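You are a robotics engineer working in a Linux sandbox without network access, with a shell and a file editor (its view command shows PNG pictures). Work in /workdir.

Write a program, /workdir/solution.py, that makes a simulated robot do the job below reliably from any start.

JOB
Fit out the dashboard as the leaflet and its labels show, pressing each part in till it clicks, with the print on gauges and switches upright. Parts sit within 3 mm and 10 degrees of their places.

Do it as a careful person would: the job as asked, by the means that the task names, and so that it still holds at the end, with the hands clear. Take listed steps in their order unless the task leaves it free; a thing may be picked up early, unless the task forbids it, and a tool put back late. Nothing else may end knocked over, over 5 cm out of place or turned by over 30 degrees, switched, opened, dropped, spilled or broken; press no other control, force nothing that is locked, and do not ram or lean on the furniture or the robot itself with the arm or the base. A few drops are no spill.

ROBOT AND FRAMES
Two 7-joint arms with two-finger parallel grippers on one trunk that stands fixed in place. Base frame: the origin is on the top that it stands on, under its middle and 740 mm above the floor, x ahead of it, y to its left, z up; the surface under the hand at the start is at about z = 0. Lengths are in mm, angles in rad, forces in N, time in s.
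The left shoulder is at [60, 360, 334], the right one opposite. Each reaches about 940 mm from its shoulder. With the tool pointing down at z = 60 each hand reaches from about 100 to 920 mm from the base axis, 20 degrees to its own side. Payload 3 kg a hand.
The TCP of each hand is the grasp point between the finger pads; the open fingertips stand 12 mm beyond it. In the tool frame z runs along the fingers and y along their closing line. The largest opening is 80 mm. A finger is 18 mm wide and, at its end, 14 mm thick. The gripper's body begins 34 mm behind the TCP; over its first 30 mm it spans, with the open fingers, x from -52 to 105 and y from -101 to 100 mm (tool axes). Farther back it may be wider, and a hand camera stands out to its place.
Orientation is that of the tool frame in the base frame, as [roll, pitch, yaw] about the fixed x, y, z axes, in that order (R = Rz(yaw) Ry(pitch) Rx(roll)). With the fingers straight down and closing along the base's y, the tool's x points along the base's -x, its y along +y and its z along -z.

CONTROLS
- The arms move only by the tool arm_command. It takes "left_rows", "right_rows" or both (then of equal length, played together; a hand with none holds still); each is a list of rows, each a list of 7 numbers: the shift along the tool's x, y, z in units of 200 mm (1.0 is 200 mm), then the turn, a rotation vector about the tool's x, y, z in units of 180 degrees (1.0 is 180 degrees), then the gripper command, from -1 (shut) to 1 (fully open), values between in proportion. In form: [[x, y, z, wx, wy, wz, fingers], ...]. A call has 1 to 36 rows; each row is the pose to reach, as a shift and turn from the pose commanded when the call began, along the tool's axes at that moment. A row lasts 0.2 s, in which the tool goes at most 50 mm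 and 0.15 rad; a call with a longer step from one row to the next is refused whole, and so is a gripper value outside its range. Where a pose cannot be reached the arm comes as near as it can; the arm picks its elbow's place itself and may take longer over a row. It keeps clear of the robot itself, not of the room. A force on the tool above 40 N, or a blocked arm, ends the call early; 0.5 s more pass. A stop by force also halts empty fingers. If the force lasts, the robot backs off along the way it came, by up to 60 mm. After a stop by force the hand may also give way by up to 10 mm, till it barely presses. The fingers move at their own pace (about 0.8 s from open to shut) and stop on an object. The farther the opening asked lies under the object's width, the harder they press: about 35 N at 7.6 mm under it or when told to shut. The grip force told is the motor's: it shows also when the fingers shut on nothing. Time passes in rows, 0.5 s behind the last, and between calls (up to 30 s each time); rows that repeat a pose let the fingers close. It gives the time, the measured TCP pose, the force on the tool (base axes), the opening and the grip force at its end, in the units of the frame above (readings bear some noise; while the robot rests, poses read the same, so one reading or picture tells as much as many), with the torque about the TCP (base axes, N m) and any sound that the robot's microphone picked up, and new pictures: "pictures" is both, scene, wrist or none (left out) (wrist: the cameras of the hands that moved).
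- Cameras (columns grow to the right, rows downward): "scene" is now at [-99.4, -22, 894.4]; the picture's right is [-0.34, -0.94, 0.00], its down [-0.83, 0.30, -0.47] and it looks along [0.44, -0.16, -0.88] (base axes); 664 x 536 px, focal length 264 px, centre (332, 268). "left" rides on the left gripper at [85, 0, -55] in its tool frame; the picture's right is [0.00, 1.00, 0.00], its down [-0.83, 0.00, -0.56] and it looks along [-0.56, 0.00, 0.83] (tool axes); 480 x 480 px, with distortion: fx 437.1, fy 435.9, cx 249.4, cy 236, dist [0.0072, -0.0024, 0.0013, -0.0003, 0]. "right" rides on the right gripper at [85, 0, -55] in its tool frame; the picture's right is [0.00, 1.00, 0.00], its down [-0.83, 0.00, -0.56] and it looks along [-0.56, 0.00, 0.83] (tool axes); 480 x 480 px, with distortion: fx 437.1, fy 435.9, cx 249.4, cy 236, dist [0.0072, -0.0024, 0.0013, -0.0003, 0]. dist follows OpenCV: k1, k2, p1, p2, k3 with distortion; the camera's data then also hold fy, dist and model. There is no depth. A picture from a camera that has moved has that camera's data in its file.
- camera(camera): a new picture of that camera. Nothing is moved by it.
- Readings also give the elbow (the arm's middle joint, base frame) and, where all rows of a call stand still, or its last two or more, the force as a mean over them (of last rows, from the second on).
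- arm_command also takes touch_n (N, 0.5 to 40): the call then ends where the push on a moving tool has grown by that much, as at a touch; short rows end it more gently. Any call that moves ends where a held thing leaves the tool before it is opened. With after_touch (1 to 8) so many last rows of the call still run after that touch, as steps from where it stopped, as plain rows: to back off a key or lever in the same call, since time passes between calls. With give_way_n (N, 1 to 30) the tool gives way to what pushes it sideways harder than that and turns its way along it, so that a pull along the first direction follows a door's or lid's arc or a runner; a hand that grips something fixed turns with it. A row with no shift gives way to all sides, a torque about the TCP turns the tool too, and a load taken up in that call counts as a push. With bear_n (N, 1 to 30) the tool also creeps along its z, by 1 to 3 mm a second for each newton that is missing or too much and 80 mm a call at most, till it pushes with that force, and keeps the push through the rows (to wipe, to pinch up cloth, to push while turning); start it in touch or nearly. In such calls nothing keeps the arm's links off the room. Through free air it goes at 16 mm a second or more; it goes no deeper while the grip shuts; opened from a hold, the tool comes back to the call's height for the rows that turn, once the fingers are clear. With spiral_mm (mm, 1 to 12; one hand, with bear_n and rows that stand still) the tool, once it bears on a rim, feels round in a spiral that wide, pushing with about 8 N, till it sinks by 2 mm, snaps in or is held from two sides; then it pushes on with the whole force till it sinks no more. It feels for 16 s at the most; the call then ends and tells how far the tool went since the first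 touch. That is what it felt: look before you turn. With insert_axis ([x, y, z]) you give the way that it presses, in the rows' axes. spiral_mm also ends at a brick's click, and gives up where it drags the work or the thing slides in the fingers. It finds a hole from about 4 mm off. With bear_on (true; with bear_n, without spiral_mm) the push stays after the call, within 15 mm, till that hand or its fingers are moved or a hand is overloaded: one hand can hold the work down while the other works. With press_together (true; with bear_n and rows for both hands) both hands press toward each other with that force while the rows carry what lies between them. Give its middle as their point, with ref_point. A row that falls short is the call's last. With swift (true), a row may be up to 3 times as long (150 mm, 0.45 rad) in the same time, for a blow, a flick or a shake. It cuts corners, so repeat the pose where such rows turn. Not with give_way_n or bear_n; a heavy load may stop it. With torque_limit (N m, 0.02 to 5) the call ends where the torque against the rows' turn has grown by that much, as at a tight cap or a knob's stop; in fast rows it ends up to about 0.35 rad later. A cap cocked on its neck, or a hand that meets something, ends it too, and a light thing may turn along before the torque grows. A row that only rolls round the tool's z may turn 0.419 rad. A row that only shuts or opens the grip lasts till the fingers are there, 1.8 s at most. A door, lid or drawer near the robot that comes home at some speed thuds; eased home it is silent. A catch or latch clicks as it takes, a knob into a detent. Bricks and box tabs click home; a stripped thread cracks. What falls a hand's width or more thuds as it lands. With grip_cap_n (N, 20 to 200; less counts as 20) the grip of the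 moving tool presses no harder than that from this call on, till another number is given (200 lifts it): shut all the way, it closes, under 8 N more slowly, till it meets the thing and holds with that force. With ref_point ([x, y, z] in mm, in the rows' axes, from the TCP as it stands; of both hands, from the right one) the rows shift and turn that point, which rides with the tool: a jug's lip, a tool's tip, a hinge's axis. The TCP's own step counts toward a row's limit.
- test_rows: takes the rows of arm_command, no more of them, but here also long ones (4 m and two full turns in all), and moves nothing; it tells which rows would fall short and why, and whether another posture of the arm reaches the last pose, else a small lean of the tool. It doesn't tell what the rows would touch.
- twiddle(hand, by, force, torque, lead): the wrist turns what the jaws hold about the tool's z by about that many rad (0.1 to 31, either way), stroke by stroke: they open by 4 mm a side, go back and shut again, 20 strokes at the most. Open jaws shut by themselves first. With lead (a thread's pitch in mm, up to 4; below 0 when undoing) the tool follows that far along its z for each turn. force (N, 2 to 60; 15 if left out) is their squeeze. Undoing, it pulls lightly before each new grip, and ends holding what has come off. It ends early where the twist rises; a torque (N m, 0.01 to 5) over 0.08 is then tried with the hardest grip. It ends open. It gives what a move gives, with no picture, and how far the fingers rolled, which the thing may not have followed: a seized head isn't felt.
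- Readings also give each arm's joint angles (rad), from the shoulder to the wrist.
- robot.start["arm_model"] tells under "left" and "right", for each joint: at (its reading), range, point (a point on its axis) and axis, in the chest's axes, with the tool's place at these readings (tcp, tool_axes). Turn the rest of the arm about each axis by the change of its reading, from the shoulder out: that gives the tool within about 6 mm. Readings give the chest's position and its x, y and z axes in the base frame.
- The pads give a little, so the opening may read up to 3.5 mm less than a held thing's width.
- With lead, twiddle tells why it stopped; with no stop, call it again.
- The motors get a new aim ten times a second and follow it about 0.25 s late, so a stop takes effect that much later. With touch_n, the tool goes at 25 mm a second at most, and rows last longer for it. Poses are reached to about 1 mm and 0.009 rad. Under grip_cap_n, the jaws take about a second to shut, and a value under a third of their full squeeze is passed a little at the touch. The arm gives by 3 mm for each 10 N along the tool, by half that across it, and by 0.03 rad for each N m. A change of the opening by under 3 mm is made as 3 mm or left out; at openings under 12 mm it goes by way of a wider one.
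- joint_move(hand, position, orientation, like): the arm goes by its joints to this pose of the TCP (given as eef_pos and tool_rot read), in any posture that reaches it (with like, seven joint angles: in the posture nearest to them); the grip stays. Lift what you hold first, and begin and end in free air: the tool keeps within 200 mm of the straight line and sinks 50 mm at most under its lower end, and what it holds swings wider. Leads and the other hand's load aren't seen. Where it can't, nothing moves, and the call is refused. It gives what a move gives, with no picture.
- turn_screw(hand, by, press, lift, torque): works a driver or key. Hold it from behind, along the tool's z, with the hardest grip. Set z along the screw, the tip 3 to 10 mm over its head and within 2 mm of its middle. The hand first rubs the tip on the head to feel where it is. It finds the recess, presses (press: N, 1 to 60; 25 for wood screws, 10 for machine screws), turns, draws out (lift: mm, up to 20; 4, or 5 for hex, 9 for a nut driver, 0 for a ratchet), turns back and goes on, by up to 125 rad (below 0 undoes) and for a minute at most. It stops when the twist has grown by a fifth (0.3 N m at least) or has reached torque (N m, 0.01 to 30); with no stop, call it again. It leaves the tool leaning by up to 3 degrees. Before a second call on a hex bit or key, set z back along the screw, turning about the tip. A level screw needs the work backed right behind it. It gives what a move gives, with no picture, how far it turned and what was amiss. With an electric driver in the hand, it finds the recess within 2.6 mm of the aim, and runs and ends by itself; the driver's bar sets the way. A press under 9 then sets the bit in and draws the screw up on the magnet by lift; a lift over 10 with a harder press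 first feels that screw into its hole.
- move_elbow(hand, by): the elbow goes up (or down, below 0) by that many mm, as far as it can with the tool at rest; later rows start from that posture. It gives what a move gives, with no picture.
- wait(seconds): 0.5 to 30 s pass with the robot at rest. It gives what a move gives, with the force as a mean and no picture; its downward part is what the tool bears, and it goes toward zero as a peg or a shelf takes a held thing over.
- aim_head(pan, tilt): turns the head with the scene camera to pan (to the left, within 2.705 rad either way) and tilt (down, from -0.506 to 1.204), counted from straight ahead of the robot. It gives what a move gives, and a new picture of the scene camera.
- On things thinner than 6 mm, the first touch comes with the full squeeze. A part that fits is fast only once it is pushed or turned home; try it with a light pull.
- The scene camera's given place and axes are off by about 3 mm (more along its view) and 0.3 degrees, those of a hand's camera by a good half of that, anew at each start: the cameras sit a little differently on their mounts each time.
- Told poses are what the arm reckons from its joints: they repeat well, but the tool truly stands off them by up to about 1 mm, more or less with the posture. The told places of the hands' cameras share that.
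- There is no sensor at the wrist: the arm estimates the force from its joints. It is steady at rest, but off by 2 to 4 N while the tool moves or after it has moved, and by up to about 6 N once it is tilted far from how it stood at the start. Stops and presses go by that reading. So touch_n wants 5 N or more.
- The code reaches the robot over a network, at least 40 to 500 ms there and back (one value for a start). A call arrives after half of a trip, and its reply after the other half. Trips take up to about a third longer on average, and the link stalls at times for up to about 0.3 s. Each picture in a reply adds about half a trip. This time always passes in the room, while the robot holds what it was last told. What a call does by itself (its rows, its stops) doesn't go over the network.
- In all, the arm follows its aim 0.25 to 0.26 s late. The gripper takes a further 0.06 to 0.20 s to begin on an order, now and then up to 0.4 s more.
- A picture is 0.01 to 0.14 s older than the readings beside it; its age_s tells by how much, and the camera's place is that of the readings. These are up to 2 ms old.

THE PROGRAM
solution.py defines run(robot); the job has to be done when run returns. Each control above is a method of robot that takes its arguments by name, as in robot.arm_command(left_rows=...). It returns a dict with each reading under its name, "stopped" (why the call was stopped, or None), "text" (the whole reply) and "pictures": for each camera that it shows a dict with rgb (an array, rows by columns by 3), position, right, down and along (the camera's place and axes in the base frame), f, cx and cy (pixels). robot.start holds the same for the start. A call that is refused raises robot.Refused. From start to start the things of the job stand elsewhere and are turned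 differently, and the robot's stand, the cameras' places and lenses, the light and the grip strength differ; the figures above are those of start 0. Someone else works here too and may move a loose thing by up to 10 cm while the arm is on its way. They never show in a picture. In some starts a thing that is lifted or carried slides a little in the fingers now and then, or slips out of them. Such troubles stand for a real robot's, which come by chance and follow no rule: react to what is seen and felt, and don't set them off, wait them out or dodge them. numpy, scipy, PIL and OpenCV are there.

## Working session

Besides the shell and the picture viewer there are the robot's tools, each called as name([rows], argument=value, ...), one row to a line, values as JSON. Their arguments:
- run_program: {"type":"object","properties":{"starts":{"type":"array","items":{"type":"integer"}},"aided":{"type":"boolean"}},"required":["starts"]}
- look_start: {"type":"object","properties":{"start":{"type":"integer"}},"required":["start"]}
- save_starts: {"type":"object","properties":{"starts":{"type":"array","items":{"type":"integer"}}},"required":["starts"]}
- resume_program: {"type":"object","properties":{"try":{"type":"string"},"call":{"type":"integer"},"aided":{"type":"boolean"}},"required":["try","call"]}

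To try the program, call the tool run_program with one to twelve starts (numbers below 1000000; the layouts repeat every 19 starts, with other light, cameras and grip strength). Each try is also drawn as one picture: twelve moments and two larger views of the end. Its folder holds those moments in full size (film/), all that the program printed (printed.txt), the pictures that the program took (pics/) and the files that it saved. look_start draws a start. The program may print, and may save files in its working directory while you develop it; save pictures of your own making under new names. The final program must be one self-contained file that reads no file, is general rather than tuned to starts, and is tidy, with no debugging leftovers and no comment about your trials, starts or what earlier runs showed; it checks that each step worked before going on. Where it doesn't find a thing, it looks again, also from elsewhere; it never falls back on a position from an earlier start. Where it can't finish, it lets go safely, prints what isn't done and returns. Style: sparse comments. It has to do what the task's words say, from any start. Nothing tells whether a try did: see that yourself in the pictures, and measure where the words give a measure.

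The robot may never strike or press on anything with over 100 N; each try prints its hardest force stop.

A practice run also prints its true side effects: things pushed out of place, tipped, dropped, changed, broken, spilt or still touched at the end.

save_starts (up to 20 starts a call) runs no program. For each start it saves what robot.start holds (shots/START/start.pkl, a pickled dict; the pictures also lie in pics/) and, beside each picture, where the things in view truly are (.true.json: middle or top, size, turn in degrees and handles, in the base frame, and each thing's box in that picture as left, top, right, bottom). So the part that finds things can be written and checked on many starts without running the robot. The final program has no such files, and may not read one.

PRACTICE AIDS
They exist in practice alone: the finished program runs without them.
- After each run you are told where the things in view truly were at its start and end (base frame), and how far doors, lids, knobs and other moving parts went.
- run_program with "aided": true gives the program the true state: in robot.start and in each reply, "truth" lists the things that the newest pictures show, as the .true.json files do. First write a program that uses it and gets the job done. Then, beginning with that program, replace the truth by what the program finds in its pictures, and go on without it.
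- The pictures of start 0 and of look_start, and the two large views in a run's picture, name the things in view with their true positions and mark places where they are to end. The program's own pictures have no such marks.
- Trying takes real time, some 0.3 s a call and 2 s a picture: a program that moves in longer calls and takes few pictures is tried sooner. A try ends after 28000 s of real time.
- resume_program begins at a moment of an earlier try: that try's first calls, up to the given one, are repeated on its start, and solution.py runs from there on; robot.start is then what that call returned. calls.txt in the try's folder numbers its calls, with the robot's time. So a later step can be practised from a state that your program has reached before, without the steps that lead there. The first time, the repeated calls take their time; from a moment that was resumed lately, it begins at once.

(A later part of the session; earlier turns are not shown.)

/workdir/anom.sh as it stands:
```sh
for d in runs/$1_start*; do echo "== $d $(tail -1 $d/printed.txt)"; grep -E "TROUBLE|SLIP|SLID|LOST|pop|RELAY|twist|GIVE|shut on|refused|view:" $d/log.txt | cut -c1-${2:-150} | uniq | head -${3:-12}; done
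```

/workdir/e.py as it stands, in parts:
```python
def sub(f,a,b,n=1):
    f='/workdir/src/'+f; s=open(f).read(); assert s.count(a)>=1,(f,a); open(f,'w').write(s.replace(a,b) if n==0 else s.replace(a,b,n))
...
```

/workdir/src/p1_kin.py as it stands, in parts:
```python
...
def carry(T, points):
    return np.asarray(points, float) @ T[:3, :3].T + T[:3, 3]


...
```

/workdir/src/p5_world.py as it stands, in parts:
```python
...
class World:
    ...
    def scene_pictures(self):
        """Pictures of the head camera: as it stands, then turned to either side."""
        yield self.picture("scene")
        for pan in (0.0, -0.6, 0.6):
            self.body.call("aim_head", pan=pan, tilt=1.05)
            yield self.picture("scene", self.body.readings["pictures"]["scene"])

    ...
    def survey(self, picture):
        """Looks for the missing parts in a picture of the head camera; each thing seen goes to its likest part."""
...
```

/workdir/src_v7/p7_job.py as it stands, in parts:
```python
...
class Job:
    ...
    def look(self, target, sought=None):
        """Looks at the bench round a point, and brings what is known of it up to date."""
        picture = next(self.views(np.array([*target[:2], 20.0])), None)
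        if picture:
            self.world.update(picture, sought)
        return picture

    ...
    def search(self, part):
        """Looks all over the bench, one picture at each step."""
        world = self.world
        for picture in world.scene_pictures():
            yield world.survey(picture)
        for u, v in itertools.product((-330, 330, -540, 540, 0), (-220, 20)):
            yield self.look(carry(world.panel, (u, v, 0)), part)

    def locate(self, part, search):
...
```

run_program(starts=[128,129,130,131,132,133,134,135,136,137,138,139])

```text
start 128: the program ran to its end; ended at 806 s after 421 calls; force stops 2, the hardest at 40 N; side effects: none; picture: runs/052_start128/film.png
truly, at the start (base frame, mm): fuel gauge middle [203.0, 88.0, 20.0], turned -14.0 degrees; volt gauge middle [434.0, -16.0, 20.0], turned -37.0 degrees; trim gauge middle [368.0, 51.0, 20.0], turned -16.0 degrees; rocker switch middle [341.0, -107.0, 18.0], turned -43.0 degrees; blade fuse middle [633.0, -589.0, 19.0], turned -34.0 degrees; rocker switch middle [239.0, -201.0, 18.0], turned -74.0 degrees; blade fuse middle [723.0, -649.0, 19.0], turned -34.0 degrees; rocker switch middle [260.0, -45.0, 18.0], turned -65.0 degrees; blade fuse middle [573.0, -548.0, 19.0], turned -34.0 degrees; rocker switch middle [199.0, -281.0, 18.0], turned -15.0 degrees; blade fuse middle [693.0, -629.0, 19.0], turned -34.0 degrees; rocker switch middle [215.0, -125.0, 18.0], turned -31.0 degrees; blade fuse middle [603.0, -568.0, 19.0], turned -34.0 degrees; rocker switch middle [74.0, -179.0, 18.0], turned -7.0 degrees; blade fuse middle [663.0, -609.0, 19.0], turned -34.0 degrees; fuse cover middle [689.0, -505.0, 13.0], turned -45.0 degrees
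truly, at the end (base frame, mm): fuel gauge middle [425.0, -183.0, 36.0], turned -45.0 degrees; volt gauge middle [477.0, -235.0, 36.0], turned -46.0 degrees; trim gauge middle [528.0, -286.0, 36.0], turned -45.0 degrees; rocker switch middle [359.0, -221.0, 42.0], turned -45.0 degrees; rocker switch middle [386.0, -249.0, 42.0], turned -45.0 degrees; rocker switch middle [414.0, -276.0, 42.0], turned -45.0 degrees; rocker switch middle [441.0, -304.0, 42.0], turned -45.0 degrees; rocker switch middle [469.0, -332.0, 42.0], turned -45.0 degrees; rocker switch middle [496.0, -359.0, 42.0], turned -45.0 degrees; fuse cover middle [378.0, -340.0, 59.0], turned -45.0 degrees; power outlet middle [578.0, -334.0, 33.0], turned -26.0 degrees; outlet cap middle [578.0, -334.0, 57.0], turned -7.0 degrees; stop button middle [529.0, -392.0, 42.0], turned -16.0 degrees; panel leaflet middle [749.0, -165.0, 133.0], turned -49.0 degrees; fuse stand middle [649.0, -597.0, 8.0], turned -34.0 degrees
Trying again: the fingers missed the BILGE switch.
real 964 s, cpu 76 s
Not done: nothing

start 129: the program ran to its end; ended at 880 s after 410 calls; force stops 1, the hardest at 40 N; side effects: none; picture: runs/052_start129/film.png
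truly, at the start (base frame, mm): fuel gauge middle [158.0, 44.0, 20.0], turned -55.0 degrees; volt gauge middle [339.0, -52.0, 20.0], turned -56.0 degrees; trim gauge middle [305.0, 63.0, 20.0], turned -48.0 degrees; rocker switch middle [302.0, -162.0, 18.0], turned -43.0 degrees; blade fuse middle [575.0, -575.0, 19.0], turned -72.0 degrees; rocker switch middle [193.0, -291.0, 18.0], turned -22.0 degrees; blade fuse middle [609.0, -678.0, 19.0], turned -72.0 degrees; rocker switch middle [247.0, -79.0, 18.0], turned -33.0 degrees; blade fuse middle [552.0, -507.0, 19.0], turned -72.0 degrees; rocker switch middle [197.0, -204.0, 18.0], turned -65.0 degrees; blade fuse middle [597.0, -644.0, 19.0], turned -72.0 degrees; rocker switch middle [228.0, -10.0, 18.0], turned -81.0 degrees; blade fuse middle [563.0, -541.0, 19.0], turned -72.0 degrees; rocker switch middle [111.0, -223.0, 18.0], turned -56.0 degrees; blade fuse middle [586.0, -610.0, 19.0], turned -72.0 degrees; fuse cover middle [661.0, -498.0, 13.0], turned -51.0 degrees
truly, at the end (base frame, mm): fuel gauge middle [425.0, -183.0, 36.0], turned -45.0 degrees; volt gauge middle [477.0, -235.0, 36.0], turned -45.0 degrees; trim gauge middle [528.0, -286.0, 36.0], turned -46.0 degrees; rocker switch middle [359.0, -221.0, 42.0], turned -45.0 degrees; rocker switch middle [386.0, -249.0, 42.0], turned -45.0 degrees; rocker switch middle [414.0, -276.0, 42.0], turned -45.0 degrees; rocker switch middle [441.0, -304.0, 42.0], turned -45.0 degrees; rocker switch middle [469.0, -332.0, 42.0], turned -45.0 degrees; rocker switch middle [496.0, -359.0, 42.0], turned -45.0 degrees; fuse cover middle [378.0, -340.0, 59.0], turned -45.0 degrees; power outlet middle [578.0, -334.0, 33.0], turned -25.0 degrees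; outlet cap middle [578.0, -334.0, 57.0], turned -61.0 degrees; stop button middle [529.0, -392.0, 42.0], turned -15.0 degrees; panel leaflet middle [635.0, -75.0, 133.0], turned -55.0 degrees; fuse stand middle [580.0, -593.0, 8.0], turned -72.0 degrees
real 1126 s, cpu 85 s
Not done: nothing

start 130: the program ran to its end; ended at 831 s after 461 calls; force stops 1, the hardest at 40 N; side effects: none; picture: runs/052_start130/film.png
truly, at the start (base frame, mm): fuel gauge middle [120.0, 24.0, 20.0], turned -81.0 degrees; volt gauge middle [327.0, -69.0, 20.0], turned -35.0 degrees; trim gauge middle [283.0, 16.0, 20.0], turned -46.0 degrees; rocker switch middle [280.0, -135.0, 18.0], turned -63.0 degrees; blade fuse middle [630.0, -546.0, 19.0], turned -45.0 degrees; rocker switch middle [224.0, -284.0, 18.0], turned -73.0 degrees; blade fuse middle [706.0, -623.0, 19.0], turned -45.0 degrees; rocker switch middle [227.0, -199.0, 18.0], turned -45.0 degrees; blade fuse middle [580.0, -495.0, 19.0], turned -45.0 degrees; rocker switch middle [102.0, -221.0, 18.0], turned -81.0 degrees; blade fuse middle [681.0, -597.0, 19.0], turned -45.0 degrees; rocker switch middle [183.0, -113.0, 18.0], turned -51.0 degrees; blade fuse middle [605.0, -520.0, 19.0], turned -45.0 degrees; rocker switch middle [69.0, -147.0, 18.0], turned -13.0 degrees; blade fuse middle [656.0, -572.0, 19.0], turned -45.0 degrees; fuse cover middle [702.0, -522.0, 13.0], turned -39.0 degrees
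truly, at the end (base frame, mm): fuel gauge middle [425.0, -183.0, 36.0], turned -45.0 degrees; volt gauge middle [477.0, -235.0, 36.0], turned -45.0 degrees; trim gauge middle [528.0, -286.0, 36.0], turned -45.0 degrees; rocker switch middle [359.0, -221.0, 42.0], turned -45.0 degrees; blade fuse middle [309.0, -271.0, 58.0], turned -45.0 degrees; rocker switch middle [386.0, -249.0, 42.0], turned -45.0 degrees; blade fuse middle [337.0, -298.0, 58.0], turned -45.0 degrees; rocker switch middle [414.0, -276.0, 42.0], turned -45.0 degrees; rocker switch middle [441.0, -304.0, 42.0], turned -45.0 degrees; blade fuse middle [392.0, -354.0, 58.0], turned -45.0 degrees; rocker switch middle [469.0, -332.0, 42.0], turned -45.0 degrees; blade fuse middle [420.0, -382.0, 58.0], turned -44.0 degrees; rocker switch middle [496.0, -359.0, 42.0], turned -45.0 degrees; blade fuse middle [448.0, -409.0, 58.0], turned -45.0 degrees; fuse cover middle [378.0, -340.0, 59.0], turned -45.0 degrees; power outlet middle [578.0, -334.0, 33.0], turned -56.0 degrees
The FUEL gauge slipped out of the hand.
The VOLTS gauge slipped out of the hand.
Trying again: the left arm does not reach the HORN switch.
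The fuse cover slipped out of the hand.
real 1075 s, cpu 104 s
Not done: nothing

start 131: the program ran to its end; ended at 681 s after 390 calls; force stops 0; side effects: none; picture: runs/052_start131/film.png
truly, at the start (base frame, mm): fuel gauge middle [109.0, -19.0, 20.0], turned -63.0 degrees; volt gauge middle [382.0, -55.0, 20.0], turned -44.0 degrees; trim gauge middle [360.0, 44.0, 20.0], turned -75.0 degrees; rocker switch middle [342.0, -120.0, 18.0], turned -28.0 degrees; blade fuse middle [452.0, -589.0, 19.0], turned -39.0 degrees; rocker switch middle [222.0, -216.0, 18.0], turned -71.0 degrees; blade fuse middle [536.0, -657.0, 19.0], turned -39.0 degrees; rocker switch middle [295.0, -169.0, 18.0], turned -76.0 degrees; blade fuse middle [396.0, -544.0, 19.0], turned -39.0 degrees; rocker switch middle [196.0, -164.0, 18.0], turned -34.0 degrees; blade fuse middle [508.0, -634.0, 19.0], turned -39.0 degrees; rocker switch middle [228.0, 7.0, 18.0], turned -14.0 degrees; blade fuse middle [424.0, -567.0, 19.0], turned -39.0 degrees; rocker switch middle [59.0, -163.0, 18.0], turned -25.0 degrees; blade fuse middle [480.0, -612.0, 19.0], turned -39.0 degrees; fuse cover middle [622.0, -582.0, 13.0], turned -72.0 degrees
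truly, at the end (base frame, mm): fuel gauge middle [425.0, -183.0, 36.0], turned -45.0 degrees; volt gauge middle [477.0, -235.0, 36.0], turned -46.0 degrees; trim gauge middle [528.0, -286.0, 36.0], turned -45.0 degrees; rocker switch middle [359.0, -221.0, 42.0], turned -45.0 degrees; rocker switch middle [386.0, -249.0, 42.0], turned -45.0 degrees; rocker switch middle [414.0, -276.0, 42.0], turned -45.0 degrees; rocker switch middle [441.0, -304.0, 42.0], turned -45.0 degrees; rocker switch middle [469.0, -332.0, 42.0], turned -45.0 degrees; rocker switch middle [496.0, -359.0, 42.0], turned -45.0 degrees; fuse cover middle [378.0, -340.0, 59.0], turned -45.0 degrees; power outlet middle [578.0, -334.0, 33.0], turned -8.0 degrees; outlet cap middle [578.0, -334.0, 57.0], turned -20.0 degrees; stop button middle [529.0, -392.0, 42.0], turned -19.0 degrees; panel leaflet middle [680.0, -77.0, 133.0], turned -46.0 degrees; fuse stand middle [466.0, -601.0, 8.0], turned -39.0 degrees
real 864 s, cpu 67 s
Not done: nothing

start 132: the program ran to its end; ended at 726 s after 417 calls; force stops 0; side effects: none; picture: runs/052_start132/film.png
truly, at the start (base frame, mm): fuel gauge middle [184.0, 60.0, 20.0], turned -28.0 degrees; volt gauge middle [357.0, -59.0, 20.0], turned -63.0 degrees; trim gauge middle [302.0, 62.0, 20.0], turned -40.0 degrees; rocker switch middle [294.0, -163.0, 18.0], turned -44.0 degrees; blade fuse middle [613.0, -586.0, 19.0], turned -75.0 degrees; rocker switch middle [201.0, -321.0, 18.0], turned -38.0 degrees; blade fuse middle [642.0, -690.0, 19.0], turned -75.0 degrees; rocker switch middle [200.0, -232.0, 18.0], turned -34.0 degrees; blade fuse middle [594.0, -517.0, 19.0], turned -75.0 degrees; rocker switch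 middle [151.0, -143.0, 18.0], turned -42.0 degrees; blade fuse middle [632.0, -655.0, 19.0], turned -75.0 degrees; rocker switch middle [267.0, -12.0, 18.0], turned -65.0 degrees; blade fuse middle [603.0, -551.0, 19.0], turned -75.0 degrees; rocker switch middle [229.0, -140.0, 18.0], turned -65.0 degrees; blade fuse middle [622.0, -621.0, 19.0], turned -75.0 degrees; fuse cover middle [671.0, -492.0, 13.0], turned -49.0 degrees
truly, at the end (base frame, mm): fuel gauge middle [425.0, -183.0, 36.0], turned -46.0 degrees; volt gauge middle [477.0, -235.0, 36.0], turned -45.0 degrees; trim gauge middle [528.0, -286.0, 36.0], turned -44.0 degrees; rocker switch middle [359.0, -221.0, 42.0], turned -45.0 degrees; rocker switch middle [386.0, -249.0, 42.0], turned -45.0 degrees; rocker switch middle [414.0, -276.0, 42.0], turned -45.0 degrees; rocker switch middle [441.0, -304.0, 42.0], turned -45.0 degrees; rocker switch middle [469.0, -332.0, 42.0], turned -45.0 degrees; rocker switch middle [496.0, -359.0, 42.0], turned -45.0 degrees; fuse cover middle [378.0, -340.0, 59.0], turned -45.0 degrees; power outlet middle [578.0, -334.0, 33.0], turned -45.0 degrees; outlet cap middle [578.0, -334.0, 57.0], turned -20.0 degrees; stop button middle [529.0, -392.0, 42.0], turned -44.0 degrees; panel leaflet middle [602.0, -51.0, 133.0], turned -52.0 degrees; fuse stand middle [618.0, -603.0, 8.0], turned -75.0 degrees
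Trying again: the fingers missed the VOLTS gauge.
real 976 s, cpu 69 s
Not done: nothing

start 133: the program ran to its end; ended at 750 s after 406 calls; force stops 1, the hardest at 40 N; side effects: none; picture: runs/052_start133/film.png
truly, at the start (base frame, mm): fuel gauge middle [213.0, 57.0, 20.0], turned -62.0 degrees; volt gauge middle [365.0, -52.0, 20.0], turned -32.0 degrees; trim gauge middle [263.0, -12.0, 20.0], turned -48.0 degrees; rocker switch middle [310.0, -129.0, 18.0], turned -73.0 degrees; blade fuse middle [506.0, -614.0, 19.0], turned -12.0 degrees; rocker switch middle [245.0, -168.0, 18.0], turned -16.0 degrees; blade fuse middle [612.0, -636.0, 19.0], turned -12.0 degrees; rocker switch middle [236.0, -99.0, 18.0], turned -39.0 degrees; blade fuse middle [436.0, -599.0, 19.0], turned -12.0 degrees; rocker switch middle [155.0, -176.0, 18.0], turned -22.0 degrees; blade fuse middle [577.0, -629.0, 19.0], turned -12.0 degrees; rocker switch middle [166.0, -28.0, 18.0], turned -20.0 degrees; blade fuse middle [471.0, -607.0, 19.0], turned -12.0 degrees; rocker switch middle [71.0, -131.0, 18.0], turned -20.0 degrees; blade fuse middle [541.0, -621.0, 19.0], turned -12.0 degrees; fuse cover middle [638.0, -516.0, 13.0], turned -40.0 degrees
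truly, at the end (base frame, mm): fuel gauge middle [425.0, -183.0, 36.0], turned -45.0 degrees; volt gauge middle [477.0, -235.0, 36.0], turned -45.0 degrees; trim gauge middle [528.0, -286.0, 36.0], turned -44.0 degrees; rocker switch middle [359.0, -221.0, 42.0], turned -44.0 degrees; rocker switch middle [386.0, -249.0, 42.0], turned -45.0 degrees; rocker switch middle [414.0, -276.0, 42.0], turned -45.0 degrees; rocker switch middle [441.0, -304.0, 42.0], turned -45.0 degrees; rocker switch middle [469.0, -332.0, 42.0], turned -45.0 degrees; rocker switch middle [496.0, -359.0, 42.0], turned -45.0 degrees; fuse cover middle [378.0, -340.0, 59.0], turned -45.0 degrees; power outlet middle [578.0, -334.0, 33.0], turned -46.0 degrees; outlet cap middle [578.0, -334.0, 57.0], turned -73.0 degrees; stop button middle [529.0, -392.0, 42.0], turned -58.0 degrees; panel leaflet middle [678.0, -106.0, 133.0], turned -49.0 degrees; fuse stand middle [524.0, -618.0, 8.0], turned -12.0 degrees; bedding compound tin middle [233.0, 431.0, 60.0], turned -33.0 degrees
Trying again: the fingers missed the FUEL gauge.
real 939 s, cpu 71 s
Not done: nothing

start 134: the program ran to its end; ended at 687 s after 390 calls; force stops 0; side effects: none; picture: runs/052_start134/film.png
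truly, at the start (base frame, mm): fuel gauge middle [359.0, 51.0, 20.0], turned -35.0 degrees; volt gauge middle [444.0, -34.0, 20.0], turned -56.0 degrees; trim gauge middle [250.0, 33.0, 20.0], turned -52.0 degrees; rocker switch middle [274.0, -117.0, 18.0], turned -43.0 degrees; blade fuse middle [538.0, -588.0, 19.0], turned -21.0 degrees; rocker switch middle [226.0, -229.0, 18.0], turned -80.0 degrees; blade fuse middle [639.0, -626.0, 19.0], turned -21.0 degrees; rocker switch middle [309.0, -52.0, 18.0], turned -59.0 degrees; blade fuse middle [470.0, -563.0, 19.0], turned -21.0 degrees; rocker switch middle [208.0, -150.0, 18.0], turned -68.0 degrees; blade fuse middle [605.0, -613.0, 19.0], turned -21.0 degrees; rocker switch middle [135.0, -39.0, 18.0], turned -40.0 degrees; blade fuse middle [504.0, -575.0, 19.0], turned -21.0 degrees; rocker switch middle [73.0, -165.0, 18.0], turned -54.0 degrees; blade fuse middle [571.0, -601.0, 19.0], turned -21.0 degrees; fuse cover middle [711.0, -556.0, 13.0], turned -61.0 degrees
truly, at the end (base frame, mm): fuel gauge middle [425.0, -183.0, 36.0], turned -45.0 degrees; volt gauge middle [477.0, -235.0, 36.0], turned -45.0 degrees; trim gauge middle [528.0, -286.0, 36.0], turned -44.0 degrees; rocker switch middle [359.0, -221.0, 42.0], turned -45.0 degrees; rocker switch middle [386.0, -249.0, 42.0], turned -45.0 degrees; rocker switch middle [414.0, -276.0, 42.0], turned -45.0 degrees; rocker switch middle [441.0, -304.0, 42.0], turned -45.0 degrees; rocker switch middle [469.0, -332.0, 42.0], turned -45.0 degrees; rocker switch middle [496.0, -359.0, 42.0], turned -45.0 degrees; fuse cover middle [378.0, -340.0, 59.0], turned -45.0 degrees; power outlet middle [578.0, -334.0, 33.0], turned -20.0 degrees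; outlet cap middle [578.0, -334.0, 57.0], turned -24.0 degrees; stop button middle [529.0, -392.0, 42.0], turned -36.0 degrees; panel leaflet middle [745.0, -169.0, 133.0], turned -58.0 degrees; fuse stand middle [555.0, -594.0, 8.0], turned -21.0 degrees
real 855 s, cpu 59 s
Not done: nothing

start 135: the program ran to its end; ended at 739 s after 412 calls; force stops 0; side effects: none; picture: runs/052_start135/film.png
truly, at the start (base frame, mm): fuel gauge middle [127.0, -1.0, 20.0], turned -11.0 degrees; volt gauge middle [329.0, -74.0, 20.0], turned -46.0 degrees; trim gauge middle [290.0, 54.0, 20.0], turned -53.0 degrees; rocker switch middle [303.0, -148.0, 18.0], turned -33.0 degrees; blade fuse middle [592.0, -630.0, 19.0], turned -38.0 degrees; rocker switch middle [205.0, -353.0, 18.0], turned -6.0 degrees; blade fuse middle [677.0, -697.0, 19.0], turned -38.0 degrees; rocker switch middle [222.0, -80.0, 18.0], turned -42.0 degrees; blade fuse middle [536.0, -586.0, 19.0], turned -38.0 degrees; rocker switch middle [156.0, -239.0, 18.0], turned -52.0 degrees; blade fuse middle [649.0, -675.0, 19.0], turned -38.0 degrees; rocker switch middle [230.0, 11.0, 18.0], turned -53.0 degrees; blade fuse middle [564.0, -608.0, 19.0], turned -38.0 degrees; rocker switch middle [165.0, -160.0, 18.0], turned -41.0 degrees; blade fuse middle [621.0, -653.0, 19.0], turned -38.0 degrees; fuse cover middle [704.0, -549.0, 13.0], turned -48.0 degrees
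truly, at the end (base frame, mm): fuel gauge middle [425.0, -183.0, 36.0], turned -45.0 degrees; volt gauge middle [477.0, -235.0, 36.0], turned -45.0 degrees; trim gauge middle [528.0, -286.0, 36.0], turned -45.0 degrees; rocker switch middle [359.0, -221.0, 42.0], turned -45.0 degrees; rocker switch middle [386.0, -249.0, 42.0], turned -45.0 degrees; rocker switch middle [414.0, -276.0, 42.0], turned -45.0 degrees; rocker switch middle [441.0, -304.0, 42.0], turned -45.0 degrees; rocker switch middle [469.0, -332.0, 42.0], turned -45.0 degrees; rocker switch middle [496.0, -359.0, 42.0], turned -45.0 degrees; fuse cover middle [378.0, -340.0, 59.0], turned -45.0 degrees; power outlet middle [578.0, -334.0, 33.0], turned -62.0 degrees; outlet cap middle [578.0, -334.0, 57.0], turned -50.0 degrees; stop button middle [529.0, -392.0, 42.0], turned -82.0 degrees; panel leaflet middle [602.0, -78.0, 133.0], turned -34.0 degrees; fuse stand middle [606.0, -642.0, 8.0], turned -38.0 degrees
Trying again: the fingers missed the outlet cap.
real 1033 s, cpu 103 s
Not done: nothing

start 136: the program ran to its end; ended at 680 s after 402 calls; force stops 0; side effects: none; picture: runs/052_start136/film.png
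truly, at the start (base frame, mm): fuel gauge middle [357.0, 50.0, 20.0], turned -66.0 degrees; volt gauge middle [331.0, -83.0, 20.0], turned -48.0 degrees; trim gauge middle [260.0, -4.0, 20.0], turned -41.0 degrees; rocker switch middle [280.0, -135.0, 18.0], turned -31.0 degrees; blade fuse middle [464.0, -557.0, 19.0], turned -59.0 degrees; rocker switch middle [203.0, -348.0, 18.0], turned -10.0 degrees; blade fuse middle [520.0, -649.0, 19.0], turned -59.0 degrees; rocker switch middle [216.0, -81.0, 18.0], turned -50.0 degrees; blade fuse middle [427.0, -495.0, 19.0], turned -59.0 degrees; rocker switch middle [152.0, -225.0, 18.0], turned -39.0 degrees; blade fuse middle [501.0, -619.0, 19.0], turned -59.0 degrees; rocker switch middle [200.0, -163.0, 18.0], turned -52.0 degrees; blade fuse middle [445.0, -526.0, 19.0], turned -59.0 degrees; rocker switch middle [130.0, -57.0, 18.0], turned -30.0 degrees; blade fuse middle [483.0, -588.0, 19.0], turned -59.0 degrees; fuse cover middle [663.0, -544.0, 13.0], turned -34.0 degrees
truly, at the end (base frame, mm): fuel gauge middle [425.0, -183.0, 36.0], turned -45.0 degrees; volt gauge middle [477.0, -235.0, 36.0], turned -46.0 degrees; trim gauge middle [528.0, -286.0, 36.0], turned -44.0 degrees; rocker switch middle [359.0, -221.0, 42.0], turned -45.0 degrees; blade fuse middle [309.0, -271.0, 58.0], turned -45.0 degrees; rocker switch middle [386.0, -249.0, 42.0], turned -46.0 degrees; blade fuse middle [337.0, -299.0, 58.0], turned -45.0 degrees; rocker switch middle [414.0, -276.0, 42.0], turned -45.0 degrees; rocker switch middle [441.0, -304.0, 42.0], turned -45.0 degrees; blade fuse middle [392.0, -354.0, 58.0], turned -45.0 degrees; rocker switch middle [469.0, -332.0, 42.0], turned -45.0 degrees; rocker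 switch middle [496.0, -359.0, 42.0], turned -45.0 degrees; blade fuse middle [447.0, -409.0, 58.0], turned -45.0 degrees; fuse cover middle [378.0, -340.0, 59.0], turned -45.0 degrees; power outlet middle [578.0, -334.0, 33.0], turned -36.0 degrees; outlet cap middle [578.0, -334.0, 57.0], turned -61.0 degrees
real 856 s, cpu 59 s
Not done: nothing

start 137: the program ran to its end; ended at 717 s after 414 calls; force stops 0; side effects: none; picture: runs/052_start137/film.png
truly, at the start (base frame, mm): fuel gauge middle [345.0, 71.0, 20.0], turned -41.0 degrees; volt gauge middle [431.0, -57.0, 20.0], turned -13.0 degrees; trim gauge middle [250.0, 13.0, 20.0], turned -49.0 degrees; rocker switch middle [338.0, -88.0, 18.0], turned -55.0 degrees; blade fuse middle [535.0, -604.0, 19.0], turned -68.0 degrees; rocker switch middle [213.0, -355.0, 18.0], turned -84.0 degrees; rocker switch middle [314.0, -27.0, 18.0], turned -46.0 degrees; blade fuse middle [507.0, -538.0, 19.0], turned -68.0 degrees; rocker switch middle [203.0, -196.0, 18.0], turned -26.0 degrees; blade fuse middle [562.0, -671.0, 19.0], turned -68.0 degrees; rocker switch middle [232.0, -71.0, 18.0], turned -39.0 degrees; blade fuse middle [521.0, -571.0, 19.0], turned -68.0 degrees; rocker switch middle [135.0, -48.0, 18.0], turned -39.0 degrees; blade fuse middle [549.0, -638.0, 19.0], turned -68.0 degrees; fuse cover middle [690.0, -581.0, 13.0], turned -42.0 degrees; power outlet middle [652.0, -425.0, 22.0], turned -25.0 degrees
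truly, at the end (base frame, mm): fuel gauge middle [425.0, -183.0, 36.0], turned -45.0 degrees; volt gauge middle [477.0, -235.0, 36.0], turned -45.0 degrees; trim gauge middle [528.0, -286.0, 36.0], turned -45.0 degrees; rocker switch middle [359.0, -221.0, 42.0], turned -45.0 degrees; rocker switch middle [386.0, -249.0, 42.0], turned -45.0 degrees; rocker switch middle [414.0, -276.0, 42.0], turned -45.0 degrees; rocker switch middle [441.0, -304.0, 42.0], turned -45.0 degrees; rocker switch middle [469.0, -332.0, 42.0], turned -45.0 degrees; rocker switch middle [496.0, -359.0, 42.0], turned -45.0 degrees; fuse cover middle [378.0, -340.0, 59.0], turned -45.0 degrees; power outlet middle [578.0, -334.0, 33.0], turned -24.0 degrees; outlet cap middle [578.0, -334.0, 57.0], turned -42.0 degrees; stop button middle [529.0, -392.0, 42.0], turned -72.0 degrees; panel leaflet middle [711.0, -226.0, 133.0], turned -44.0 degrees; fuse stand middle [542.0, -621.0, 8.0], turned -68.0 degrees
Trying again: the fingers missed the FUEL gauge.
real 936 s, cpu 104 s
Not done: nothing

start 138: the program ran to its end; ended at 778 s after 435 calls; force stops 0; side effects: none; picture: runs/052_start138/film.png
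truly, at the start (base frame, mm): fuel gauge middle [158.0, 50.0, 20.0], turned -55.0 degrees; volt gauge middle [393.0, -52.0, 20.0], turned -21.0 degrees; trim gauge middle [322.0, 64.0, 20.0], turned -48.0 degrees; rocker switch middle [327.0, -152.0, 18.0], turned -54.0 degrees; blade fuse middle [625.0, -556.0, 19.0], turned -44.0 degrees; rocker switch middle [251.0, -183.0, 18.0], turned -45.0 degrees; blade fuse middle [703.0, -631.0, 19.0], turned -44.0 degrees; rocker switch middle [286.0, -61.0, 18.0], turned -72.0 degrees; blade fuse middle [573.0, -507.0, 19.0], turned -44.0 degrees; rocker switch middle [166.0, -165.0, 18.0], turned -41.0 degrees; blade fuse middle [677.0, -606.0, 19.0], turned -44.0 degrees; rocker switch middle [177.0, -33.0, 18.0], turned -26.0 degrees; blade fuse middle [599.0, -532.0, 19.0], turned -44.0 degrees; rocker switch middle [205.0, -104.0, 18.0], turned -58.0 degrees; blade fuse middle [651.0, -581.0, 19.0], turned -44.0 degrees; fuse cover middle [684.0, -514.0, 13.0], turned -48.0 degrees
truly, at the end (base frame, mm): fuel gauge middle [425.0, -183.0, 36.0], turned -45.0 degrees; volt gauge middle [477.0, -235.0, 36.0], turned -45.0 degrees; trim gauge middle [528.0, -286.0, 36.0], turned -42.0 degrees; rocker switch middle [359.0, -221.0, 42.0], turned -45.0 degrees; rocker switch middle [386.0, -249.0, 42.0], turned -45.0 degrees; rocker switch middle [414.0, -276.0, 42.0], turned -45.0 degrees; blade fuse middle [365.0, -326.0, 58.0], turned -45.0 degrees; rocker switch middle [441.0, -304.0, 42.0], turned -45.0 degrees; rocker switch middle [469.0, -332.0, 42.0], turned -45.0 degrees; rocker switch middle [496.0, -359.0, 42.0], turned -44.0 degrees; fuse cover middle [378.0, -340.0, 59.0], turned -45.0 degrees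; power outlet middle [578.0, -334.0, 33.0], turned -63.0 degrees; outlet cap middle [578.0, -334.0, 57.0], turned -41.0 degrees; stop button middle [529.0, -392.0, 42.0], turned -58.0 degrees; panel leaflet middle [765.0, -157.0, 133.0], turned -43.0 degrees; fuse stand middle [638.0, -569.0, 8.0], turned -44.0 degrees
The DECK switch slipped out of the hand.
real 1086 s, cpu 112 s
Not done: nothing

start 139: the program ran to its end; ended at 629 s after 383 calls; force stops 0; side effects: none; picture: runs/052_start139/film.png
truly, at the start (base frame, mm): fuel gauge middle [129.0, 16.0, 20.0], turned -76.0 degrees; volt gauge middle [360.0, -76.0, 20.0], turned -53.0 degrees; trim gauge middle [288.0, -20.0, 20.0], turned -43.0 degrees; rocker switch middle [307.0, -148.0, 18.0], turned -21.0 degrees; blade fuse middle [575.0, -548.0, 19.0], turned -25.0 degrees; rocker switch middle [190.0, -255.0, 18.0], turned -26.0 degrees; blade fuse middle [673.0, -595.0, 19.0], turned -25.0 degrees; rocker switch middle [243.0, -197.0, 18.0], turned -59.0 degrees; blade fuse middle [510.0, -518.0, 19.0], turned -25.0 degrees; rocker switch middle [109.0, -225.0, 18.0], turned -27.0 degrees; blade fuse middle [640.0, -579.0, 19.0], turned -25.0 degrees; rocker switch middle [182.0, -144.0, 18.0], turned -66.0 degrees; blade fuse middle [542.0, -533.0, 19.0], turned -25.0 degrees; rocker switch middle [115.0, -109.0, 18.0], turned -58.0 degrees; blade fuse middle [607.0, -564.0, 19.0], turned -25.0 degrees; fuse cover middle [700.0, -520.0, 13.0], turned -48.0 degrees
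truly, at the end (base frame, mm): fuel gauge middle [425.0, -183.0, 36.0], turned -45.0 degrees; volt gauge middle [477.0, -235.0, 36.0], turned -44.0 degrees; trim gauge middle [528.0, -286.0, 36.0], turned -45.0 degrees; rocker switch middle [359.0, -221.0, 42.0], turned -45.0 degrees; rocker switch middle [386.0, -249.0, 42.0], turned -45.0 degrees; rocker switch middle [414.0, -276.0, 42.0], turned -45.0 degrees; blade fuse middle [364.0, -325.0, 58.0], turned -45.0 degrees; rocker switch middle [441.0, -304.0, 42.0], turned -45.0 degrees; rocker switch middle [469.0, -332.0, 42.0], turned -45.0 degrees; rocker switch middle [496.0, -359.0, 42.0], turned -45.0 degrees; fuse cover middle [378.0, -340.0, 59.0], turned -45.0 degrees; power outlet middle [578.0, -334.0, 33.0], turned -84.0 degrees; outlet cap middle [578.0, -334.0, 57.0], turned -44.0 degrees; stop button middle [529.0, -392.0, 42.0], turned -31.0 degrees; panel leaflet middle [627.0, -110.0, 133.0], turned -50.0 degrees; fuse stand middle [591.0, -556.0, 8.0], turned -25.0 degrees
real 825 s, cpu 59 s
Not done: nothing
```

```bash
cd /workdir; bash anom.sh 052 170 14
```

```text
== runs/052_start128 Not done: nothing
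TROUBLE the fingers missed the BILGE switch (call 127)
    refused right [-0.57, 0.64, 1.81, 2.93, -0.61, 1.21, 0.52] [-0.24, 0.02, 1.04, 2.64, -0.13, 1.33, -0.26]
    refused right [-0.57, 0.63, 1.81, 2.93, -0.61, 1.21, 0.52] [-0.26, 0.02, 1.05, 2.64, -0.13, 1.33, -0.26]
== runs/052_start129 Not done: nothing
PUMP switch: t 392 call 188 RELAY left cost 13.3 width 22/38 lean -24
== runs/052_start130 Not done: nothing
SLIP FUEL gauge at [120.3  22.4  77.4 -80.7] call 20
SLIP VOLTS gauge at [326.  -69.7  75.8 -35.2] call 68
TROUBLE the left arm does not reach the HORN switch (call 193)
  hand 0.37 [0.4 0.2 0.6] [-0.2  0.4  0.1] slid 0.53 [-1.5 -0.5  2.7] [-1.   3.1  0.7] width 40.8 SLID
SLIP fuse cover at [ 702.2 -523.1   76.2  -38.5] call 381
  hand 0.55 [-1.1 -0.4 -0.2] [-0.1  0.3  0.3] slid 0.85 [-0.5 -0.2 -2.6] [-0.4  0.1  0.6] width 24.8 SLID
== runs/052_start131 Not done: nothing
  LOST fuse cover at [ 657.2 -560.2    0.   -48.6]
== runs/052_start132 Not done: nothing
TROUBLE the fingers missed the VOLTS gauge (call 41)
  hand 0.69 [-0.1 -0.3 -0.1] [ 0.  -0.3  0. ] slid 0.93 [ 2.3 -0.3  0.3] [-0.  -7.7  0.1] width 21.4 SLID
== runs/052_start133 Not done: nothing
TROUBLE the fingers missed the FUEL gauge (call 16)
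  hand 0.41 [0.5 0.5 2. ] [-0.2 -0.3  0.2] slid 0.73 [-0.6  0.1  3.5] [-1.3 -0.6  0.9] width 40.9 SLID
  LOST ANCHOR switch at [ 616.2 -774.     0.    45.5]
== runs/052_start134 Not done: nothing
  hand 0.53 [-1.3  0.1  0.7] [-0.1  0.6  0. ] slid 0.71 [-2.7  0.1  1.9] [-0.4  0.   0. ] width 28.9 SLID
== runs/052_start135 Not done: nothing
  LOST ANCHOR switch at [ 775.3 -397.7    0.    75.1]
  LOST power outlet at [ 726.4 -379.4    0.   -44.9]
  hand 0.62 [-1.8  0.1 -0.6] [ 0.1  0.4 -0.1] slid 0.80 [-2.6  0.1  0.1] [ 0.2  1.4 -0.1] width 40.9 SLID
TROUBLE the fingers missed the outlet cap (call 392)
== runs/052_start136 Not done: nothing
  hand 0.25 [-0.4  0.5 -0.4] [-0.  0.  0.] slid 0.55 [-0.6 -0.7 -0.4] [ 0.2  2.1 -0.2] width 4.0 SLID
  hand 0.34 [-0.4  0.1  0.3] [ 0.   0.5 -0. ] slid 0.57 [-0.3  0.4  7.6] [-0.  -9.2 -0. ] width 29.1 SLID
== runs/052_start137 Not done: nothing
TROUBLE the fingers missed the FUEL gauge (call 16)
  LOST ANCHOR switch at [ 697.3 -446.3    0.    75.2]
  LOST power outlet at [ 652.7 -422.9    0.   -44.8]
  LOST ANCHOR switch at [ -74.8 -301.1    0.   165.4]
  hand 0.41 [ 1.1 -0.4  0.3] [0.1 0.1 0. ] slid 0.57 [ 2.3 -0.4 -0.1] [ 0.3 -1.9  0.2] width 4.4 SLID
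== runs/052_start138 Not done: nothing
SLIP DECK switch at [ 468.4 -333.1   91.6  -44.6] call 169
DECK switch: t 294 call 174 RELAY right cost 10.1 width 47/63 lean 56 shift 2 put -24 down [-0.  0. -1.] at [ 335.  -442.5   -0.6   43.7]
DECK switch: t 320 call 178 RELAY right cost 6.6 width 47/63 lean -33 shift 4 put 48 down [ 0.  0. -1.] at [ 334.3 -443.1   -0.6   43.4]
    refused right [-1.88, 0.63, 1.41, 2.83, -0.42, 0.11, -1.03] [-1.76, 0.64, 0.57, 2.72, -2.1, -0.49, -3.08]
    refused right [-1.82, 0.64, 0.92, 2.77, -1.41, -0.24, -2.28] [-1.76, 0.64, 0.57, 2.72, -2.1, -0.49, -3.08]
== runs/052_start139 Not done: nothing
  hand 0.74 [-0.4 -0.3  0.1] [ 0.2 -0.1 -0. ] slid 0.90 [-3.1 -0.1  2.5] [ 0.6 -1.  -0. ] width 4.0 SLID
```

View /workdir/runs/052_start130/film.png

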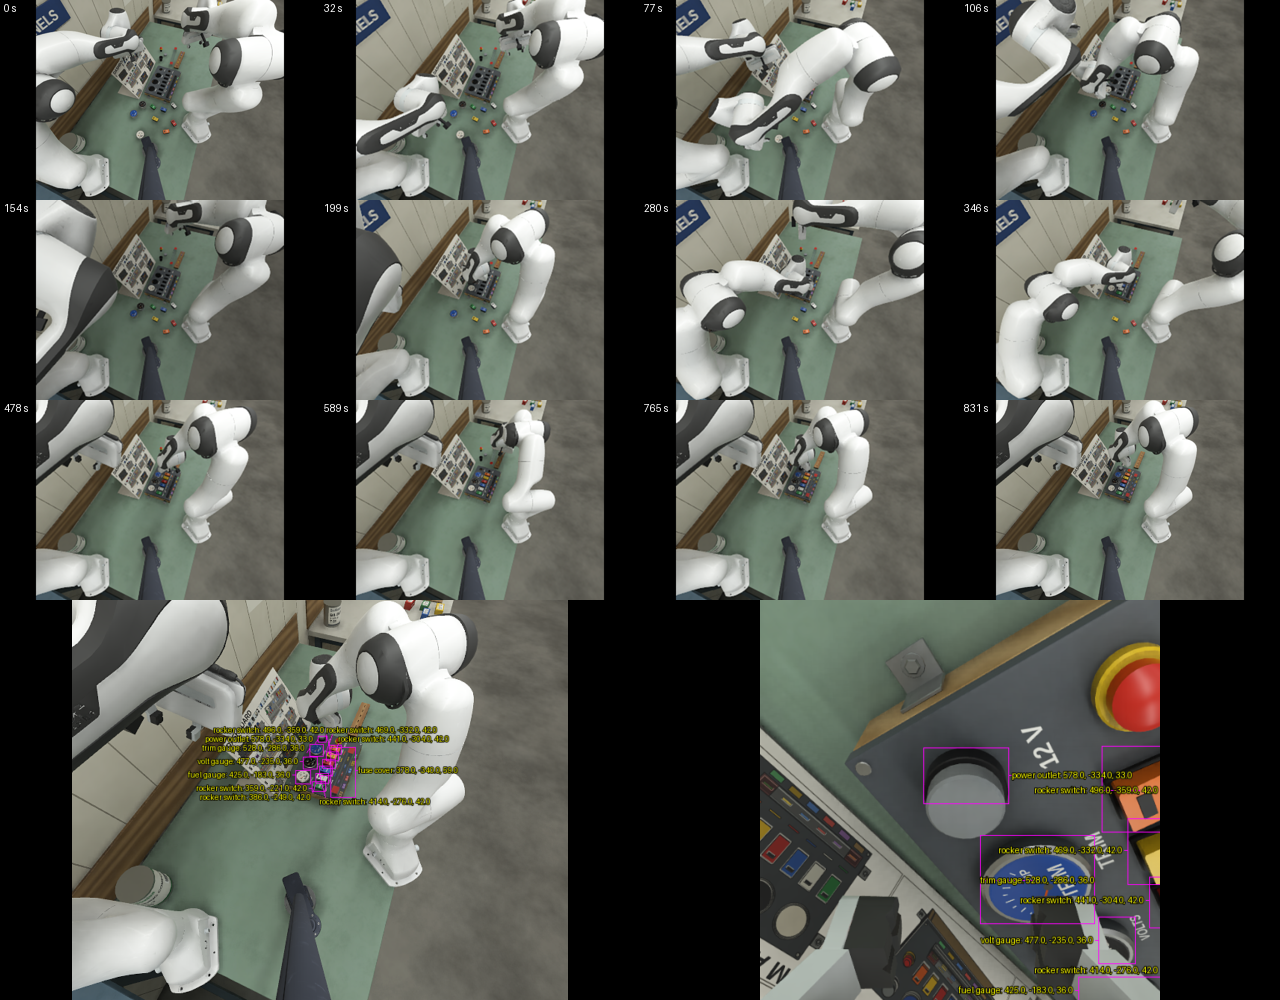

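```bash
cd /workdir; for s in 128 129 130 133; do echo == $s; grep -B4 -A3 -E "passed its limit" runs/052_start$s/log.txt | grep -v "  see " | cut -c1-170; done; for s in 128 132 133 135 137; do echo == $s; grep -B2 -A3 "fingers missed" runs/052_start$s/log.txt | cut -c1-150; done
```

```text
== 128
  grip 57.4 of 58.0 off [-0.  -0.7  0.4] 
  hand 0.69 [-0.7  0.3 -0.7] [ 0.1 -0.3  0. ] slid 0.68 [-0.8  0.3 -0.8] [ 0.1 -0.4  0. ] width 57.4
  needle -0.4
  hole 0.57 [ 0.6  0.3 -0.5] aim [0.2 0.  3. ] in -0.2 of 24.0 clicks 0
    ! arm_command stopped in row 3 (right hand): the force on the tool passed its limit at 40 N (the readings are from after the stop); the commanded pose is now the meas
  spiral 23.8 off [ 1.2 -0.8] clicks 0
  press FUEL gauge: top [-0.5 -0.3  1.5] clicks True
VOLTS gauge: t 67 call 31 right cost 3.2 width 58/74 lean -0
--
  grip 57.0 of 58.0 off [-0.1  0.2 -0.1] 
  hand 0.72 [ 0.3  0.5 -0.2] [-0.  -0.1  0. ] slid 0.73 [ 0.3  0.5 -0.3] [-0.  -0.1  0. ] width 57.0
  needle 2.9
  hole 0.76 [ 1.   0.1 -0.2] aim [ 0.4 -0.1  2.3] in 2.7 of 24.0 clicks 0
    ! arm_command stopped in row 3 (right hand): the force on the tool passed its limit at 40 N (the readings are from after the stop); the commanded pose is now the meas
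  spiral 24.1 off [-0.2 -0.7] clicks 0
  press TRIM gauge: top [ 0.2 -0.1  1.4] clicks True
NAV switch: t 157 call 77 left cost 1.6 width 42/58 lean -0
== 129
  grip 34.7 of 36.0 off [-0.6 -0.1 -0.1] 
  hand 0.82 [ 0.  -0.7 -0.2] [ 0.1 -0.4  0. ] slid 0.81 [ 0.1 -0.7 -0.3] [ 0.1 -0.5  0.1] width 34.7
  hole 0.76 [ 0.2 -0.1  0.6] aim [ 0.3 -0.   3. ] in 3.7 of 29.0 clicks 0
    ! arm_command stopped in row 3 (right hand): the force on the tool passed its limit at 40 N (the readings are from after the stop); the commanded pose is now the meas
  spiral 30.6 off [-0.5 -0. ] clicks 0
  press power outlet: top [0.2 0.3 0.8] clicks True
stop button: t 807 call 372 right cost 3.0 width 30/46 lean -0
== 130
  grip 29.6 of 30.4 off [ 0.4 -0.3 -0.1] 
  hand 0.74 [-0.9 -1.  -0.7] [ 0.1 -0.3 -0. ] slid 0.74 [-0.9 -1.  -0.7] [ 0.1 -0.5 -0. ] width 29.6
  hole 0.59 [2.6 0.5 0.2] aim [0.6 0.1 2.9] in 0.2 of 21.5 clicks 0
    ! arm_command stopped in row 3 (right hand): the force on the tool passed its limit at 40 N (the readings are from after the stop); the commanded pose is now the meas
  spiral 21.9 off [-0.7  0.4] clicks 0
  press stop button: top [ 1.2 -0.1  1.3] clicks True
outlet cap: t 805 call 444 right cost 1.9 width 30/46 lean -0
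== 133
  grip 57.1 of 58.0 off [ 1.  -0.1 -0. ] 
  hand 0.68 [-0.6  0.5 -0.6] [ 0.1 -0.5 -0. ] slid 0.68 [-0.7  0.5 -0.6] [ 0.1 -0.7  0. ] width 57.1
  needle -0.7
  hole 0.69 [ 0.8  0.6 -0.2] aim [-0.5  0.3  3.6] in 1.9 of 24.0 clicks 0
    ! arm_command stopped in row 3 (right hand): the force on the tool passed its limit at 40 N (the readings are from after the stop); the commanded pose is now the meas
  spiral 24.1 off [-0.5 -0.2] clicks 0
  press FUEL gauge: top [ 0.7 -0.3  1.2] clicks True
VOLTS gauge: t 87 call 40 right cost 3.2 width 58/74 lean -0
== 128
  see BILGE switch merit 1.34 at [260.  -44.3  -0.7 -65.1] moved 0.7
  grip 0.0 of 42.0 off [ 0.6 -0.4  0. ] 
TROUBLE the fingers missed the BILGE switch (call 127)
  see DECK switch merit 1.31 at [ 215.5 -123.2    0.3  -31.1] moved 1.8
    guess BILGE switch like 0.91 found 0.93 at [351.9 -40.6   0.2 -69.9] down [-0. -0. -1.]
    guess BILGE switch like 0.91 found 0.92 at [351.9 -40.7   0.2 -69.9] down [-0. -0. -1.]
== 132
  see VOLTS gauge merit 1.34 at [356.1 -58.9  -1.4 -62.9] moved 1.5
  grip 0.0 of 58.0 off [0.  0.2 0.3] 
TROUBLE the fingers missed the VOLTS gauge (call 41)
  see TRIM gauge merit 1.35 at [301.2  63.5  -2.1 -39.4] moved 0.3
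  see NAV switch merit 1.28 at [ 294.4 -161.4    0.   -44.2] moved 0.6
  see DECK switch merit 1.37 at [266.6 -11.4   0.1 -64.9] moved 0.8
== 133
  see FUEL gauge merit 1.30 at [214.   56.6  -0.7 -61.8] moved 1.0
  grip 0.0 of 58.0 off [-0.2  0.   0.1] 
TROUBLE the fingers missed the FUEL gauge (call 16)
  see TRIM gauge merit 1.33 at [265.2 -12.7  -2.  -46.9] moved 1.5
  see DECK switch merit 1.30 at [168.3 -28.9   1.3 -20.1] moved 1.8
    guess FUEL gauge like 0.91 found 0.96 at [294.3  81.6  -0.2 -44.8] down [-0. -0. -1.]
== 135
  see outlet cap merit 1.39 at [ 583.8 -430.9    1.6  -44.9] moved 0.6
  grip 0.0 of 30.0 off [-0.   0.   0.8] 
TROUBLE the fingers missed the outlet cap (call 392)
    guess outlet cap like 0.90 found 0.93 at [ 561.5 -484.     0.4  -44.9] down [-0. -0. -1.]
    guess outlet cap like 0.90 found 0.89 at [ 561.3 -483.8   18.5  134.4] down [-0.  0.  1.]
    guess outlet cap like 0.90 found 0.86 at [ 561.4 -483.9   18.4  148.7] down [-0.  0.  1.]
== 137
  see FUEL gauge merit 1.40 at [344.6  71.3  -0.6 -40.2] moved 1.0
  grip 0.0 of 58.0 off [0.5 0.5 0.3] 
TROUBLE the fingers missed the FUEL gauge (call 16)
  see TRIM gauge merit 1.18 at [250.4  11.8  -2.5 -48.4] moved 1.4
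  see NAV switch merit 1.29 at [339.7 -87.2  -0.4 -54.8] moved 2.0
  see BILGE switch merit 1.28 at [315.4 -27.2   0.  -46.2] moved 1.7
```

```bash
cd /workdir; cat > ed_.py <<'E'
from e import *
sub('p7_job.py','''        """Looks all over the bench, one picture at each step."""
        world = self.world
        for picture in world.scene_pictures():
            yield world.survey(picture)
        for u, v in itertools.product((-330, 330, -540, 540, 0), (-220, 20)):
            yield self.look(carry(world.panel, (u, v, 0)), part)
''','''        """Looks all over the bench, one picture at each step, and then once more from other places."""
        world = self.world
        for rows in ((-220, 20), (-100, -300, 160)):
            for picture in world.scene_pictures():
                yield world.survey(picture)
            for u, v in itertools.product((-330, 330, -540, 540, 0), rows):
                if v < 100 or u:
                    yield self.look(carry(world.panel, (u, v, 0)), part)
''')
E
sed -i 's/                if v < 100 or u:\n//' ed_.py
python - <<'E'
s=open('/workdir/ed_.py').read()
s=s.replace("""                if v < 100 or u:
                    yield""","""                yield""")
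open('/workdir/ed_.py','w').write(s)
E
python ed_.py; grep -n -A9 "def search(self, part)" src/p7_job.py
(cat drop.py; echo 'COUNT, WHERE = 3, (0.5,0.3,0.2)'; echo 'def WEIGHT(p): return 1') | python probe.py
```

```text
54:    def search(self, part):
55-        """Looks all over the bench, one picture at each step, and then once more from other places."""
56-        world = self.world
57-        for rows in ((-220, 20), (-100, -300, 160)):
58-            for picture in world.scene_pictures():
59-                yield world.survey(picture)
60-            for u, v in itertools.product((-330, 330, -540, 540, 0), rows):
61-                yield self.look(carry(world.panel, (u, v, 0)), part)
62-
63-    def locate(self, part, search):
```

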